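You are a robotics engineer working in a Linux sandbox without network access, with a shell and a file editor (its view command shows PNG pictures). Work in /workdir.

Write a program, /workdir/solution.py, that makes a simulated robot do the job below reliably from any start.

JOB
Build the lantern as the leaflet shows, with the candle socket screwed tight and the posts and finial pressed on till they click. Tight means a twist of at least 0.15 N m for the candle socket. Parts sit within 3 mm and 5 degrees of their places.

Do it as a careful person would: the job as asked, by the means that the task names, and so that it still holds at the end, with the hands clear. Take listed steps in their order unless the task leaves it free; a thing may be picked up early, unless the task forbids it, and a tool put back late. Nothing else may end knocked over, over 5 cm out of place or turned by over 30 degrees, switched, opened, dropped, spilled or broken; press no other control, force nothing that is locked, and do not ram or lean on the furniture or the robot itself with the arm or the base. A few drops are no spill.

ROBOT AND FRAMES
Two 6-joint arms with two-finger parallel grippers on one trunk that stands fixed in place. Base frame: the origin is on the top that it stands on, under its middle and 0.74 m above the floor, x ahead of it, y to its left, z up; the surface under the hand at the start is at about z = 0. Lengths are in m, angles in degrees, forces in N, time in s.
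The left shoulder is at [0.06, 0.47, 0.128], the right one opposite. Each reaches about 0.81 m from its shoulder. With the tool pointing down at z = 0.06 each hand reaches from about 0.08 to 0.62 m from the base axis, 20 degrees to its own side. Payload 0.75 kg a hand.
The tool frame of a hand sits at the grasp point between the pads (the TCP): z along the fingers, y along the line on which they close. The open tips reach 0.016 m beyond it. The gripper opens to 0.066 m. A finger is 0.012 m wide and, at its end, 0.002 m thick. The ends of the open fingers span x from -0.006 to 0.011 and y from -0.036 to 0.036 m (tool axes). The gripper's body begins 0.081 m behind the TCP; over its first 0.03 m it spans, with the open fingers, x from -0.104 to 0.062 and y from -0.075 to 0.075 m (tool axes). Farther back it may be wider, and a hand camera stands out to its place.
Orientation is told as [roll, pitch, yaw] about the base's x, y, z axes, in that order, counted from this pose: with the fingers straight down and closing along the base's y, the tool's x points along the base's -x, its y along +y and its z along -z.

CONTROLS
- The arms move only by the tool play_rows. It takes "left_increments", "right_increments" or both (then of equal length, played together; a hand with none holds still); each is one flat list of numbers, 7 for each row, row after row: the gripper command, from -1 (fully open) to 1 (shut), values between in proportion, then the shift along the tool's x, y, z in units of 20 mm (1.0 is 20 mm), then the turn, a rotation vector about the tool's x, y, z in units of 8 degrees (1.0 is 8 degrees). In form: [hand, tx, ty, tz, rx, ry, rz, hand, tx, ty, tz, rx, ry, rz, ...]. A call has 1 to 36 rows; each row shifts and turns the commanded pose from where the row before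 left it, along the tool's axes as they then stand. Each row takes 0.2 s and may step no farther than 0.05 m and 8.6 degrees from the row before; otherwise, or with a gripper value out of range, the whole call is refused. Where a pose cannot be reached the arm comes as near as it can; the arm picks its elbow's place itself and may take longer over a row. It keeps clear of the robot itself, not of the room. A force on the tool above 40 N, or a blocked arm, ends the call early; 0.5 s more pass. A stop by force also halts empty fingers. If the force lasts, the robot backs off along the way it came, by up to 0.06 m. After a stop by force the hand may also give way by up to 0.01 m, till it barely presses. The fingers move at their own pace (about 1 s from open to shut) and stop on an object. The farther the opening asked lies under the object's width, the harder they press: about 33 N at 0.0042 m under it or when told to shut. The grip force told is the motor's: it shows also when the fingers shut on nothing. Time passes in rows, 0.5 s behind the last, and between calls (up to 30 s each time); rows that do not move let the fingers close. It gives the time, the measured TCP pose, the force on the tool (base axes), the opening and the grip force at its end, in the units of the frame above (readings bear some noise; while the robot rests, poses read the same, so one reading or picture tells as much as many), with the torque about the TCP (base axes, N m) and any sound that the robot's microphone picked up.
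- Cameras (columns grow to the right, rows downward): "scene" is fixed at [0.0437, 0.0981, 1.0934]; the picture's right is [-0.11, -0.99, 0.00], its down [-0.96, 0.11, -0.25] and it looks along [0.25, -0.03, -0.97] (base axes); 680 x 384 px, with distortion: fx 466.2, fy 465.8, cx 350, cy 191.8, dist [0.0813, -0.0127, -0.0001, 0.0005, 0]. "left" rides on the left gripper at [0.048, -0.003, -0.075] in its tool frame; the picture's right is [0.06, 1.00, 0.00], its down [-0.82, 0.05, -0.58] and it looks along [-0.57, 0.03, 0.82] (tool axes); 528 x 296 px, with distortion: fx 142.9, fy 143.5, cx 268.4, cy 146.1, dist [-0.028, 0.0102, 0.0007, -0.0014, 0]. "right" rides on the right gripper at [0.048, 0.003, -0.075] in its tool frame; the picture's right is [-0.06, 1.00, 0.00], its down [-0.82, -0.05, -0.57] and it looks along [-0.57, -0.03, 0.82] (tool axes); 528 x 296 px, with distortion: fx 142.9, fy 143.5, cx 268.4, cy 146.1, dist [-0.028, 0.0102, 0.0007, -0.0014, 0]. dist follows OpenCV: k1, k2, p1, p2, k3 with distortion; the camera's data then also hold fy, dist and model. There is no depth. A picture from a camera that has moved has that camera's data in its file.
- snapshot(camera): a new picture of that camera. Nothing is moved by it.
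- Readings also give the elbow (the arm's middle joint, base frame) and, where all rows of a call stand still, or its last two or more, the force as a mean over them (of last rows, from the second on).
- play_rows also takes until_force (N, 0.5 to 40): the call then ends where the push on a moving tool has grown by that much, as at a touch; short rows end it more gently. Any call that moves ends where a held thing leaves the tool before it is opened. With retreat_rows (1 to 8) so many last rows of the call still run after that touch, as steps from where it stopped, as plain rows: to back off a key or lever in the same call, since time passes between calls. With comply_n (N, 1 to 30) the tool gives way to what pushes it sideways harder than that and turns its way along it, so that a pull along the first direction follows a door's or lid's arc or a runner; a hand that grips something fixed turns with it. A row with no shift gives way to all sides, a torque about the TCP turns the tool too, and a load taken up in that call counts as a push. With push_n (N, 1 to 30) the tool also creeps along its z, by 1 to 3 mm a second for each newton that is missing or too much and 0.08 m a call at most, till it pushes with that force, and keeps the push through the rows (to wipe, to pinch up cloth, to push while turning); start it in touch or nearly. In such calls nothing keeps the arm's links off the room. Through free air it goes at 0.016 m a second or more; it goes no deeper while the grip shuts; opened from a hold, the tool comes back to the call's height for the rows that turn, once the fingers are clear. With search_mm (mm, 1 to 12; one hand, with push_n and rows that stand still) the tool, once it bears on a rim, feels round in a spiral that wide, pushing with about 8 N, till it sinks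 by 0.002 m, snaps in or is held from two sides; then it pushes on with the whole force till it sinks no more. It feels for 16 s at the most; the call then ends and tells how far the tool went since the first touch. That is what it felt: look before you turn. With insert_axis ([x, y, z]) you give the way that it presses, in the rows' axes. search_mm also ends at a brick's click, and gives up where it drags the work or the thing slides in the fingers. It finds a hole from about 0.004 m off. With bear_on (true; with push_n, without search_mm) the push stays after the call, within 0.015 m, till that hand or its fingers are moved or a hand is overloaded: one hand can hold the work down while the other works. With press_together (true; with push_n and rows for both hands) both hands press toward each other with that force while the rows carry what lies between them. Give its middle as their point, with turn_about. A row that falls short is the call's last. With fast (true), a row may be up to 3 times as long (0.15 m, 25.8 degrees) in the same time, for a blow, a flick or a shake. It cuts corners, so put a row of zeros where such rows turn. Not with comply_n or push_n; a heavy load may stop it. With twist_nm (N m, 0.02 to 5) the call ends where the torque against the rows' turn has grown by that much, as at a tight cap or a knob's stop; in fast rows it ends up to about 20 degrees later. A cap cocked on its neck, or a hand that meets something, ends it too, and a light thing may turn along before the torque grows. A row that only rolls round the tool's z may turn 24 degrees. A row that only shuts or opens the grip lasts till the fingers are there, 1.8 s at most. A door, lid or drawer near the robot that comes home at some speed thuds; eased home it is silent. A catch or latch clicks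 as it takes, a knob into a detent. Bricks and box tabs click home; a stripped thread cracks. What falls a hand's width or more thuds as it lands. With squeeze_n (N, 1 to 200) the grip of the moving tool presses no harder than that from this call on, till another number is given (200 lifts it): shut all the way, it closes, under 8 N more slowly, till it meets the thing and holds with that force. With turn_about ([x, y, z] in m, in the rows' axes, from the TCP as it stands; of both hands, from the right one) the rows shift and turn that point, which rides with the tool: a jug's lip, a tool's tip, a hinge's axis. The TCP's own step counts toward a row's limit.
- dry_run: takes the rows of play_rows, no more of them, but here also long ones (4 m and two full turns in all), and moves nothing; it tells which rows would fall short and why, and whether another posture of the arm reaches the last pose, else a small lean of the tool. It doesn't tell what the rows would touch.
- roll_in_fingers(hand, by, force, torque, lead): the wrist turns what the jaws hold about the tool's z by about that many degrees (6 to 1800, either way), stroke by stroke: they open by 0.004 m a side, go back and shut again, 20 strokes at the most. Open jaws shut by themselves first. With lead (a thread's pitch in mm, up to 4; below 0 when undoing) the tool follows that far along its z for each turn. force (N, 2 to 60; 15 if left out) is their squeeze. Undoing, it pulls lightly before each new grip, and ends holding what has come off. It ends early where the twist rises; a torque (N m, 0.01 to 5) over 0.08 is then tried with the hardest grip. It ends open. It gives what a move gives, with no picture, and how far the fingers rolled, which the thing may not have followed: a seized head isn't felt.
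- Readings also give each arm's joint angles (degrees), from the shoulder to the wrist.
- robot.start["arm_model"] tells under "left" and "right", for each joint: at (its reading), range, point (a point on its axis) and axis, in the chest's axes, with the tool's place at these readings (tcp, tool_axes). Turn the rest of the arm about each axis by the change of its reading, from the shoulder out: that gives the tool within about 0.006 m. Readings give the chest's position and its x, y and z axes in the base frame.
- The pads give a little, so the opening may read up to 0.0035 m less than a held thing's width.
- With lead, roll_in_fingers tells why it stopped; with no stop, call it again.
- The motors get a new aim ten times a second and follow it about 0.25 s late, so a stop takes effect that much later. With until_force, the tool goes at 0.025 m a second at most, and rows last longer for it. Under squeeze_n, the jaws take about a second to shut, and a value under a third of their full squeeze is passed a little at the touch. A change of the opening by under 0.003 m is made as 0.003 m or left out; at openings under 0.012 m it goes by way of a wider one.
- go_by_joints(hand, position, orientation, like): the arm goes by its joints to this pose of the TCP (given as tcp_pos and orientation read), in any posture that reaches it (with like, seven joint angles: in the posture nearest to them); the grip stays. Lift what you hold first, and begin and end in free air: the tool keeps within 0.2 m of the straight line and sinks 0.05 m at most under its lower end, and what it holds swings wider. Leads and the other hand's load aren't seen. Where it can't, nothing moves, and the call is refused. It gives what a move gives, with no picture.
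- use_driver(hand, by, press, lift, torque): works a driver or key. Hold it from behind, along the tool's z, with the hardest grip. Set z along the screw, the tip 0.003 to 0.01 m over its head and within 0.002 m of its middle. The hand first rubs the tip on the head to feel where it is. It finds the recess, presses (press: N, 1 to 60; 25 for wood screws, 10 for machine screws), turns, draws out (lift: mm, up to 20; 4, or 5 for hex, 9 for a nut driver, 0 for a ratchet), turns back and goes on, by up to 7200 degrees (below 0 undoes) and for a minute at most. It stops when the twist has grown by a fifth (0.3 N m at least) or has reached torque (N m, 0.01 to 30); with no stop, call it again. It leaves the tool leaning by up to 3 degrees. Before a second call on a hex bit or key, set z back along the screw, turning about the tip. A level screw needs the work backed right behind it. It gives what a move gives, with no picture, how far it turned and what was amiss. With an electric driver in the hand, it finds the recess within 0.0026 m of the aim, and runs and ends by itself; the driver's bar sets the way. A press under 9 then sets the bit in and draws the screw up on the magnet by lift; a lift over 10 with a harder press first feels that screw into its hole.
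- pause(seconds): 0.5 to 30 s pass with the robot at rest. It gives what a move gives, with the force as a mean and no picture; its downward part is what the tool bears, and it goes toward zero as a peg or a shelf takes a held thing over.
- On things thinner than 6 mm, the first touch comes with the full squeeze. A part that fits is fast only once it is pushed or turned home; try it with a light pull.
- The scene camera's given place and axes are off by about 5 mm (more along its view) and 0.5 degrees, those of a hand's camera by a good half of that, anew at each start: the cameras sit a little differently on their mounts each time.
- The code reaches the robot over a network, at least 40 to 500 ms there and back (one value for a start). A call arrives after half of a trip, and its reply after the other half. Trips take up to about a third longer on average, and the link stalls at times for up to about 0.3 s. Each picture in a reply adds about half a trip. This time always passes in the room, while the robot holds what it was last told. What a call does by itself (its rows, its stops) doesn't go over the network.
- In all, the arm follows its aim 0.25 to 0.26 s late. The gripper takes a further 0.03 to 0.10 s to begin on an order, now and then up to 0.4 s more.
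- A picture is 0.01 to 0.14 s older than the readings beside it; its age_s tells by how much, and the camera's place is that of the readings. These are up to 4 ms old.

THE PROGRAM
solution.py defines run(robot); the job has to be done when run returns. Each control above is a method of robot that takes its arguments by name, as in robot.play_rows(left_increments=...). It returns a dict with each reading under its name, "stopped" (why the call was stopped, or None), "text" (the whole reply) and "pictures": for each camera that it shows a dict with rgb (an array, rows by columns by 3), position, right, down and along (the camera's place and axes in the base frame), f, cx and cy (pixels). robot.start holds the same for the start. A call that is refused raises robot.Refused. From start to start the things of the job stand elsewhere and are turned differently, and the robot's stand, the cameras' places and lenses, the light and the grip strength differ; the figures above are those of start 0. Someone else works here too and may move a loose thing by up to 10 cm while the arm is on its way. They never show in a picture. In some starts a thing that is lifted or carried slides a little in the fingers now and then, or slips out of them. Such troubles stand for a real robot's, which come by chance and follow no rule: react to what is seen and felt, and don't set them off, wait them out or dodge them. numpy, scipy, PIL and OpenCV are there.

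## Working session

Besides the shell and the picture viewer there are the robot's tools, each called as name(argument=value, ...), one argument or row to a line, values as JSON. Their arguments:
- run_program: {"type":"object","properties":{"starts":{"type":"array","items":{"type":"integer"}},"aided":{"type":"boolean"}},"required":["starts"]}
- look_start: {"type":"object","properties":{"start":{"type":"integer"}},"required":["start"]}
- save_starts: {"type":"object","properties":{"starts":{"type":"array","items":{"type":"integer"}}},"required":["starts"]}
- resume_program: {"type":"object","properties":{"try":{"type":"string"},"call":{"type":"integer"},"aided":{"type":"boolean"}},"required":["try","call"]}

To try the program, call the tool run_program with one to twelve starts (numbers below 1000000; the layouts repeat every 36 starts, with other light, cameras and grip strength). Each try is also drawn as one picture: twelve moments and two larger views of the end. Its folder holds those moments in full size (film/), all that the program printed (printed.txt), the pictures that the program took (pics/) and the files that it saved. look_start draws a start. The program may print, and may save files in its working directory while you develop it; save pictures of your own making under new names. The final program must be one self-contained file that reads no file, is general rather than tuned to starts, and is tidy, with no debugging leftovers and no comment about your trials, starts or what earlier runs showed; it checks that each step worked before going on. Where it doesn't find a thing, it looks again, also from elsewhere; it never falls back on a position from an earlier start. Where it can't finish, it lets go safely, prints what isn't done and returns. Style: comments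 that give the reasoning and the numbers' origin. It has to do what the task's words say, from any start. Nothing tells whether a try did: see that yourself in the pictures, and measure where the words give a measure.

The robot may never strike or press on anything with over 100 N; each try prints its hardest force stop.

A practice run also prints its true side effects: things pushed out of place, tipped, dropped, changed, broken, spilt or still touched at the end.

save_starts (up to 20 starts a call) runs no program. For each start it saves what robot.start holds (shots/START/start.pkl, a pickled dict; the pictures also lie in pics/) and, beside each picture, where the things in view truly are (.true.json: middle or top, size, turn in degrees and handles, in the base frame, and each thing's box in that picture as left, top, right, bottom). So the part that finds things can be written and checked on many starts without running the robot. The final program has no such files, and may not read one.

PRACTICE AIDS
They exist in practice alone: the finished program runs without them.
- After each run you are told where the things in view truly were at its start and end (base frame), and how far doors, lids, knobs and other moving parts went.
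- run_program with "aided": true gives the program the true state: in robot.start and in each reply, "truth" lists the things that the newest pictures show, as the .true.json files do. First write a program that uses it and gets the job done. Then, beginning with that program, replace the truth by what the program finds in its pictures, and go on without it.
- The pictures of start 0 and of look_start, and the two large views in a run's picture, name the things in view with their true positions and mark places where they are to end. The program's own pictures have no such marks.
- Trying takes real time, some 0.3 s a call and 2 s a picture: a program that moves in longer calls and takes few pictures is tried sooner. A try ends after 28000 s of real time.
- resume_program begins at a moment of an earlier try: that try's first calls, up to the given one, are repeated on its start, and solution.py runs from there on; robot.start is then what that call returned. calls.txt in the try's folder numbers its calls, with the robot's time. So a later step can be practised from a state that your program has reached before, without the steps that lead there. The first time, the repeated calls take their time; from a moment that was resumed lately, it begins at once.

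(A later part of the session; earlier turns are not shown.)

```bash
cd /workdir && ls && wc -l src/*.py
```

```text
__pycache__
build.py
cal1.pkl
cal1.py
cal2.py
cal3.py
cal4.py
cs.py
dev_env.py
ed.py
f1.txt
f2.txt
fd.py
feas.py
fitdims.py
geo0.py
hs.py
lg.py
lib0.py
lk.py
mock.py
mont.py
nt.sh
pal.py
pb.py
pb2.py
pb3.py
pics
reach.py
rect.py
rp.py
runs
rv.py
sd.py
shots
solution.py
src
src_021
src_ctx6
start0
t1.py
t10.py
t11.py
t12.py
t13.py
t14.py
t15.py
t16.py
t17.py
t18.py
t19.py
t2.py
t20.py
t21.py
t22.py
t23.py
t24.py
t3.py
t4.py
t5.py
t6.py
t7.py
t8.py
t9.py
tf.py
tf2.py
tf3.py
tr.py
up.py
v
vis0.py
vv.pkl
   194 src/10_kin.py
   294 src/20_shapes.py
   512 src/30_vision.py
   314 src/40_motion.py
   193 src/50_plan.py
   276 src/60_find.py
   411 src/70_job.py
   135 src/dev.py
   109 src/exp.py
    19 src/hyst.py
    26 src/probe.py
    18 src/wide.py
  2501 total
```

```bash
cd /workdir && cat src/70_job.py
```

```text
# ---------------------------------------------------------------------------------- the job

TRIES = 5               # for each step
SEATED = 4.5 * MM       # a part that is farther from its place stands on a rim: the least stroke is 12 mm
AWKWARD = 6             # a plan's cost from which a change of grip on the table is weighed
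# Where lining up by eye has failed twice, the places round the aim are tried, in mm.
DODGES = ((0, 0), (0, 0), (1.5, 0), (-1.5, 0), (0, 1.5), (0, -1.5))
TWIST = 0.2             # N m beyond the wrist's friction; the task asks for 0.15


def tipped(degrees, height, middle=0):
    """A part's pose when tipped over about a point of its axis, so many mm up, that lies at a height."""
    return pose((0, 0, height * MM), turn(1, degrees * DEG)) @ pose((0, 0, -middle * MM))


class Job:
    def __init__(self, robot):
        self.world = world = World(robot.start)
        upright, square, anyhow = (np.eye(4), 0), (np.eye(4), 90 * DEG), 360 * DEG
        self.base = world.add("base", base_shape(), square)
        self.dish = world.add("dish", dish_shape(), upright, turned=True, wobble=1.5)
        self.socket = world.add("socket", socket_shape(), (tipped(90, 14.4, 19), anyhow), upright,
                                (tipped(180, 38.5), 0), turned=True)
        self.candle = world.add("candle", candle_shape(), upright, (tipped(90, 9.8, 28), anyhow), turned=True)
        self.frame = world.add("frame", frame_shape(), square, wobble=1.5)
        self.roof = world.add("roof", roof_shape(), square, turned=True, wobble=0.7)
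        self.finial = world.add("finial", finial_shape(), (tipped(82, 13, 17), anyhow), upright, turned=True, wobble=1.5)
        self.holder = world.add("holder", holder_shape(), (np.eye(4), 180 * DEG), rough=1)
        self.rack = world.add("rack", rack_shape(), (np.eye(4), anyhow), rough=1)
        self.shelves = world.add("shelves", shelves_shape(), upright, rough=FURNITURE)
        self.leaflet = world.add("leaflet", leaflet_shape(), (tipped(30, 0), 0), rough=FURNITURE)
        self.posts = [world.add(f"post {count + 1}", post_shape(), (tipped(90, 11.6, 65), anyhow), slender=True)
                      for count in range(4)]
        self.panes = {colour: world.add(colour + " pane", pane_shape(colour), slender=True) for colour in PANES}
        # Both lean a little in their slots, and may stand off their middles.
        for post, slot in zip(self.posts, POST_SLOTS):
            world.put(post, pose((slot, 0, 24 * MM)), doubt(0.6, 0.5, 1, 0.3), self.holder)
        for pane, slot in zip(self.panes.values(), PANE_SLOTS):
            world.put(pane, pose((0, slot, 8 * MM)), doubt(1, 1, 0.5, 0.3) * (1.5, 0.6, 1, 1.3, 0.2, 1), self.rack)
        self.arms = Arms(robot, world)
        self.eyes = Eyes(robot, world, self.arms, [self.base, self.rack, self.holder, self.frame, self.roof,
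                                                   self.finial, self.socket, self.dish, self.candle])
        self.held = None        # the handling and the grip of the part that is in a hand
        self.ends = []          # where that part came from and where it goes, as (carrier, pose) pairs
        self.trusted = set()    # things that seemed gone in this step, and were then found in their places
        self.sides = {}         # each pane's place

    # ------------------------------------------------------------------------------ taking

    def expect(self, body, shares):
        """Raises Missing if a thing should have shown in some views and did not."""
        shares = [share for share in shares if share is not None]
        if shares and not seen(max(shares)) and body not in self.trusted:
            raise Missing(body)

    def holds(self, hand, how):
        """The pads give by up to 3.5 mm, but less on something thin."""
        return max(how.width - 4.5 * MM, 0.35 * how.width) < self.world.width[hand] < how.width + 2 * MM

    def approach(self, part, how, hand, grip):
        """Brings the open fingers round a part."""
        world, arms, eyes = self.world, self.arms, self.eyes
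        arms.opening[hand] = how.opening
        arms.travel(hand, raised(world.pose(part) @ grip, STANDOFF), world.pose(part) @ grip)
        axis = world.pose(part)[:3, 2]
        shares = eyes.look(hand, self.base, part.root, part, anew=part if axis[2] < 0.5 else None)
        self.expect(part.root, [shares.get(part.root), shares.get(part)])
        if axis @ world.pose(part)[:3, 2] < np.cos(15 * DEG):
            raise Trouble(f"the {part.name} lies otherwise than it seemed")
        arms.settle(hand, raised(world.pose(part) @ grip, STANDOFF), 1.5 * MM)
        if arms.sink(hand, world.pose(part) @ grip, 8 * MM) > 6 * MM:
            raise Missing(part, "does not let the fingers down round it")
        eyes.look(hand, part)

    def take(self, part, how, plan):
        world, arms, hand, stand = self.world, self.arms, plan.hand, part.root
        self.approach(part, how, hand, plan.grip)
        arms.grip(hand, 0, squeeze_n=how.squeeze)
        if not self.holds(hand, how):
            raise Missing(part, f"is not between the fingers, which shut to {world.width[hand] / MM:.0f} mm")
        self.held, self.ends = (how, plan.grip), [(part.parent, part.local)]
        world.clasp(part, hand, plan.grip)
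        arms.rise(hand, how.lift)
        if stand is not part:
            world.loosen(stand, 2 * stand.give)     # it may have been dragged along a little

    # ------------------------------------------------------------------------------ placing

    def watch(self, part, stops):
        """Has the idle hand look at the foot of a held part. The holding hand's camera judges
        distance poorly, so a view across its own is best."""
        world, idle = self.world, OTHER[part.parent]
        marks = load_balls(part.shape, stops[1] @ part.local)[:, :3]
        marks = marks[marks[:, 2] < marks[:, 2].min() + 0.04]
        _, tool = lookout(world, idle, marks, stops, heading(stops[0][:3, 1]) + np.pi / 2)
        if tool is not None and miss(world.pose(idle), tool)[0] > 12 * MM:
            self.arms.opening[idle] = OPEN
            with contextlib.suppress(NoWay):
                self.arms.visit(idle, tool)

    def cameras(self, part, hand, carrier):
        """Who looks at a part being placed. From aside, the dish mirrors too much to be measured."""
        return [hand] if carrier is None or part is self.dish else [OTHER[hand], hand]

    def inspect(self, part, hand, carrier, jump=4):
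        """Looks at a part and at what it goes on; tells how well each matched in each view."""
        root = carrier.root if carrier else self.base
        views = [self.eyes.look(camera, root, carrier, part, jump=jump) for camera in self.cameras(part, hand, carrier)]
        if carrier:
            self.expect(root, [view.get(body) for view in views for body in (root, carrier)])
        return [view[part] for view in views if view[part] is not None]

    def line_up(self, part, how, carrier, place):
        """Brings a held part to just over its place, by eye. Returns the tool's pose as a function of
        the part's height over that place."""
        world, arms, hand = self.world, self.arms, part.parent

        def tool(height):
            return raised(world.pose(carrier) @ place, height) @ inverse(part.local)

        arms.travel(hand, tool(how.stroke + HOVER), tool(0))
        if len(self.cameras(part, hand, carrier)) > 1:
            self.watch(part, [tool(0), tool(how.stroke), tool(STANDOFF)])
        world.loosen(part, part.give)
        if not seen((self.inspect(part, hand, carrier) or [1])[0]):
            self.inspect(part, hand, carrier, jump=10)      # it may have slid a long way
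        arms.settle(hand, tool(how.stroke + 4 * MM), 2 * MM, part.local[:3, 3])
        if carrier:
            self.inspect(part, hand, carrier)
            arms.settle(hand, tool(how.stroke + 4 * MM), 0.9 * MM, part.local[:3, 3])
        return tool

    def astray(self, part, carrier, place):
        """How far a part is from a place: at its middle, or in height at any corner."""
        off = carry(self.world.pose(part), part.shape.corners) - carry(self.world.pose(carrier) @ place, part.shape.corners)
        return max(np.linalg.norm(off.mean(axis=0)), np.abs(off[:, 2]).max())

    def set_down(self, part, how, carrier, place):
        """Lowers a held part into its place. The arm is soft and stops at a touch, so a part that
        lands on a rim does no harm and is lined up anew."""
        world, arms, hand = self.world, self.arms, part.parent
        self.ends.append((carrier, place))
        # Half of its way in, a part is past the rim, and finds the rest when let go or pressed.
        enough = min(how.stroke / 2, 8 * MM)
        for dodge in DODGES:
            tool = self.line_up(part, how, carrier, pose(np.append(dodge, 0) * MM) @ place)
            short = arms.sink(hand, tool(-2 * MM), 3 * MM if how.stroke < 0.03 else 5 * MM) - 2 * MM
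            if not self.holds(hand, how):
                raise Trouble(f"the {part.name} has slipped out")
            if carrier is None and short < 2 * SEATED:
                return
            # The touch may have shifted both; only a look tells whether it is down all round.
            world.loosen(part, part.give)
            world.loosen(self.base, 1.5 * self.base.give)
            if short < enough:
                self.inspect(part, hand, carrier)
                short = self.astray(part, carrier, place)
                if short < enough:
                    return
            arms.rise(hand, tool(how.stroke + HOVER)[2, 3] - world.pose(hand)[2, 3])
        raise Trouble(f"the {part.name} stays {short / MM:.0f} mm from its place")

    def click(self, part):
        """Presses a held part straight down, harder and harder, until it is heard to click."""
        world, arms, hand = self.world, self.arms, part.parent
        clicked = any(arms.press(hand, world.pose(part)[:3, 3], force).get("heard") for force in (10, 15, 20, 25, 30))
        arms.press(hand, np.zeros(3), 0)
        if not clicked:
            raise Trouble(f"the {part.name} does not click")

    def let_go(self, part, carrier, place):
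        world, arms, hand, how = self.world, self.arms, part.parent, self.held[0]
        world.put(part, place, doubt(1, 1, 1) if carrier else doubt(3, 0.05, 3, 0.3), carrier)
        arms.grip(hand, how.opening)
        self.held = None
        arms.rise(hand, STANDOFF)

    def put_back(self, part):
        """Returns a held part to where it came from, or at least lets go of it on something."""
        world, hand, how, (carrier, place) = self.world, part.parent, self.held[0], self.ends[0]
        try:
            self.set_down(part, how._replace(stroke=0.7 * how.lift), carrier, place)
        except Trouble:
            if not self.holds(hand, how):
                raise
            self.arms.sink(hand, raised(world.pose(hand), -world.pose(part)[2, 3] - 0.02), 5 * MM)
            carrier, place = None, world.pose(part)
        self.let_go(part, carrier, place)

    # ------------------------------------------------------------------------------ carrying

    def relay(self, part, how, goals, direct):
        """Sets a part down on the table, turned or stood up, if that makes its way easier than the
        direct one. Tells whether it did."""
        stations = [(station, period) for spot in free_spots(self.world, part) for rest, period in part.rests[:2]
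                    for _, station in turned(pose(spot) @ rest, np.arange(0, period - 1e-6, 30 * DEG) if period else [0])]
        onward = choose(self.world, part, how, goals, [station for station, _ in stations]) if stations else []
        ends = [end for plan, (station, period) in zip(onward, stations) if plan.hand
                for end in turned(station, np.arange(0, 6.28, period) if period else ALL_ROUND, plan.cost + 3)]
        ways = [way._replace(stroke=5 * MM) for way in (how, *how.others) if ends]
        plan, how = min([(direct, None)] + [(choose(self.world, part, way, ends)[0], way) for way in ways],
                        key=lambda option: option[0].cost)
        if how is None:
            return False
        self.take(part, how, plan)
        self.set_down(part, how, None, ends[plan.goal][1])
        self.let_go(part, None, ends[plan.goal][1])
        self.expect(part, [self.eyes.look(plan.hand, self.base, part)[part]])
        return True

    def bring(self, part, how, carrier, places):
        """Takes a part and lowers it into the easiest of its (cost, pose) places; returns that pose."""
        world = self.world

        def goals():
            return [(cost, world.pose(carrier) @ place) for cost, place in places]

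        if part.parent not in HANDS:
            self.eyes.check_table()
            plan = choose(world, part, how, goals())[0]
            if plan.cost > AWKWARD and self.relay(part, how, goals(), plan):
                plan = choose(world, part, how, goals())[0]
            if plan.hand is None:
                raise Trouble(f"no grip takes the {part.name} to its place")
            self.take(part, how, plan)
        self.eyes.check_table()
        costs = placing(world, part.parent, part, how, self.held[1][None], goals())[:, 0]
        if not np.isfinite(costs.min()):
            self.put_back(part)
            raise Trouble(f"the {part.name} can no longer be placed with that grip")
        self.set_down(part, how, carrier, places[costs.argmin()][1])
        return places[costs.argmin()][1]

    def sits(self, part, carrier, places):
        return part.parent is carrier and min(self.astray(part, carrier, place) for _, place in places) < SEATED

    def fit(self, part, how, carrier, places):
        """Puts a part in its place, lets go, and looks whether it stays there."""
        if not self.sits(part, carrier, places):
            place = self.bring(part, how, carrier, places)
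            hand = part.parent
            self.let_go(part, carrier, place)
            self.expect(part, self.inspect(part, hand, carrier))
            if not self.sits(part, carrier, places):
                raise Trouble(f"the {part.name} sits {self.astray(part, carrier, place) / MM:.0f} mm off its place")

    def press_on(self, part, how, carrier, places):
        """Fits a part that clicks. The click shows that it is home, and from then on it cannot move."""
        place = self.bring(part, how, carrier, places)
        self.click(part)
        part.fast = True
        self.let_go(part, carrier, place)
        self.world.put(part, place, np.zeros(6), carrier)
        self.world.loosen(self.base, self.base.give)

    # ------------------------------------------------------------------------------ the steps

    def sweep(self):
        """The hand that can turn the socket farthest in one stroke, its first grip, and that angle."""
        world, strokes = self.world, []
        for hand in HANDS:
            costs = taking(world, hand, SCREWING, [world.pose(self.socket)])[0]
            rolls = SENSE[hand] * np.array([world.joints_for(hand, world.pose(self.socket) @ grip)[5] for _, grip in SCREWING.grips])
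            order = np.argsort(rolls)
            for first, steps in itertools.product(range(len(order)), range(3, 16)):
                if first + steps < len(order):
                    strokes.append((costs[order[first:first + steps + 1]].max() + 24 / steps, hand, order[first], steps))
        cost, hand, first, steps = min(strokes)
        if not np.isfinite(cost):
            raise Trouble("there is no room to turn the socket")
        return hand, SCREWING.grips[first][1], steps * ALL_ROUND[1]

    def screw(self):
        """Turns the socket clockwise, stroke by stroke, until it resists a fast twist and then a slow one."""
        world, arms = self.world, self.arms
        hand, grip, stroke = self.sweep()
        arms.park(OTHER[hand])
        self.approach(self.socket, SCREWING, hand, grip)
        first, turns = world.joints[hand][5], 0
        while turns < 6:        # twice what the thread has
            arms.grip(hand, 0, squeeze_n=SCREWING.squeeze)
            if not self.holds(hand, SCREWING):
                raise Missing(self.socket, "is not between the fingers")
            tight = (arms.roll(hand, stroke, 7 * DEG, twist_nm=TWIST)["stopped"]
                     and arms.roll(hand, 14 * DEG, 2 * DEG, twist_nm=TWIST)["stopped"])
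            turns += abs(world.joints[hand][5] - first) / (360 * DEG)
            if not self.holds(hand, SCREWING):
                raise Missing(self.socket, "has left the fingers")
            arms.grip(hand, SCREWING.opening)
            if tight:
                arms.rise(hand, STANDOFF)
                return
            arms.free(arms.roll(hand, SENSE[hand] * (first - arms.aim[hand][5]), 20 * DEG))
        raise Trouble("the socket turns without getting tight")

    def fit_socket(self):
        self.fit(self.socket, SOCKET, self.base, turned(SOCKET_START, ALL_ROUND))
        self.screw()
        self.socket.fast = True
        self.world.put(self.socket, SOCKET_PLACE, np.zeros(6), self.base)
        self.world.loosen(self.base, 2 * self.base.give)

    def fit_post(self):
        """The hole that is hardest to reach goes first, as each post takes some room from the next."""
        world, base = self.world, self.world.pose(self.base)
        holes = [hole for hole in POST_PLACES if all(miss(post.local, hole)[0] > 0.01 for post in self.posts if post.fast)]
        loose = [post for post in self.posts if not post.fast]
        loose = [post for post in loose if post.parent is not self.holder] or loose
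        hardest, post = holes[0], loose[0]
        if post.parent not in HANDS:
            costs = np.array([[choose(world, post, POST, turned(base @ hole, SQUARE))[0].cost for post in loose] for hole in holes])
            row = np.minimum(costs.min(axis=1), 20).argmax()
            hardest, post = holes[row], loose[costs[row].argmin()]
        self.press_on(post, POST, self.base, sum((turned(hole, SQUARE, 0 if hole is hardest else 6) for hole in holes), []))

    def pane_cost(self, colour, place):
        goals = turned(self.world.pose(self.base) @ place, SQUARE[::2])
        return min(choose(self.world, self.panes[colour], PANE, goals)[0].cost, 30)

    def fit_panes(self, pair):
        """The base is alike on all sides, so the red pane may go on whichever suits the arms best; a
        tie goes to the one that faces the robot. The leaflet leaves the order within a pair free."""
        if not self.sides:
            costs = {colour: [self.pane_cost(colour, place) for place in PANE_PLACES] for colour in PANES}
            front = min(range(4), key=lambda side: 10 * (self.world.pose(self.base) @ PANE_PLACES[side])[0, 3] + sum(
                costs[colour][(side + count) % 4] for count, colour in enumerate(PANES_ROUND)))
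            self.sides = {colour: PANE_PLACES[(front + count) % 4] for count, colour in enumerate(PANES_ROUND)}
        if all(self.panes[colour].parent is self.rack for colour in pair):
            first, second = (self.pane_cost(colour, self.sides[colour]) for colour in pair)
            pair = pair[::-1] if first > second + 4 else pair
        for colour in sorted(pair, key=lambda colour: self.panes[colour].parent is self.rack):
            self.fit(self.panes[colour], PANE, self.base, turned(self.sides[colour], SQUARE[::2]))

    def steps(self):
        """The leaflet's steps, in its order."""
        do = functools.partial
        return [("finding the parts", do(self.eyes.survey, self.base, self.leaflet, self.shelves)),
                ("the drip dish", do(self.fit, self.dish, DISH, self.base, turned(DISH_PLACE, ALL_ROUND))),
                ("the socket, screwed tight", self.fit_socket),
                ("the candle", do(self.fit, self.candle, CANDLE, self.socket, turned(CANDLE_PLACE, ALL_ROUND))),
                *[(f"the {nth} post", self.fit_post) for nth in ("first", "second", "third", "fourth")],
                ("the green and blue panes", do(self.fit_panes, PANES[:2])),
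                ("the red and yellow panes", do(self.fit_panes, PANES[2:])),
                ("the top frame", do(self.fit, self.frame, FRAME, self.base, turned(FRAME_PLACE, SQUARE))),
                ("the roof", do(self.fit, self.roof, ROOF, self.frame, turned(ROOF_PLACE, SQUARE))),
                ("the finial", do(self.press_on, self.finial, FINIAL, self.roof, turned(FINIAL_PLACE, ALL_ROUND)))]

    # ------------------------------------------------------------------------------ trouble

    def free_hands(self):
        """Gets both hands up and clear, with their load if they still have it. Returns a part that
        one has lost; it is taken to have fallen straight down, until a look tells better."""
        world, arms, lost = self.world, self.arms, None
        for hand in HANDS:
            part = world.load(hand)
            if part and not self.holds(hand, self.held[0]):
                under = world.pose(part)[:3, 3] * (1, 1, 0)
                world.put(part, pose(under) @ (part.rests[0][0] if part.rests else np.eye(4)), doubt(5, 0.05, 5, 0.3))
                for carrier, place in self.ends:
                    if np.linalg.norm((world.pose(carrier) @ place)[:2, 3] - under[:2]) < 0.01:
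                        world.put(part, place, doubt(1, 0.05, 1, 0.3), carrier)
                lost, self.held = part, None
                self.eyes.upset.add(part)
            if not world.load(hand) and arms.opening[hand] == 0:
                arms.grip(hand, min(world.width[hand] + 14 * MM, OPEN))
            arms.withdraw(hand)
        return lost

    def recover(self, trouble, regrip):
        missing = self.free_hands() or getattr(trouble, "body", None)
        self.eyes.check_table()
        if missing:
            before = self.world.pose(missing) if missing.known else None
            self.eyes.find(missing)
            if before is not None and miss(before, self.world.pose(missing))[0] < 8 * MM:
                self.trusted.add(missing)
        elif regrip and self.held:
            self.put_back(self.world.load("left") or self.world.load("right"))

    def attempt(self, step):
        """Tries a step a few times; after every second failure a held part is gripped anew."""
        trouble, self.trusted = None, set()
        for count in range(TRIES):
            try:
                if trouble:
                    self.recover(trouble, regrip=count % 2 == 0)
                step()
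                return True
            except Trouble as latest:
                trouble = latest
                print(f"  {trouble}")
        return False

    def finish(self):
        """Leaves nothing in the hands, and the hands clear of the work."""
        with contextlib.suppress(Trouble):
            self.free_hands()
            if self.held:
                self.put_back(self.world.load("left") or self.world.load("right"))
        for hand in HANDS:
            with contextlib.suppress(Trouble):
                self.arms.park(hand)


def run(robot):
    job = Job(robot)
    steps = job.steps()
    while steps and job.attempt(steps[0][1]):
        print("Done:", steps.pop(0)[0])
    job.finish()
    print("Not done: " + "; ".join(name for name, _ in steps) if steps else "The lantern is built.")
```

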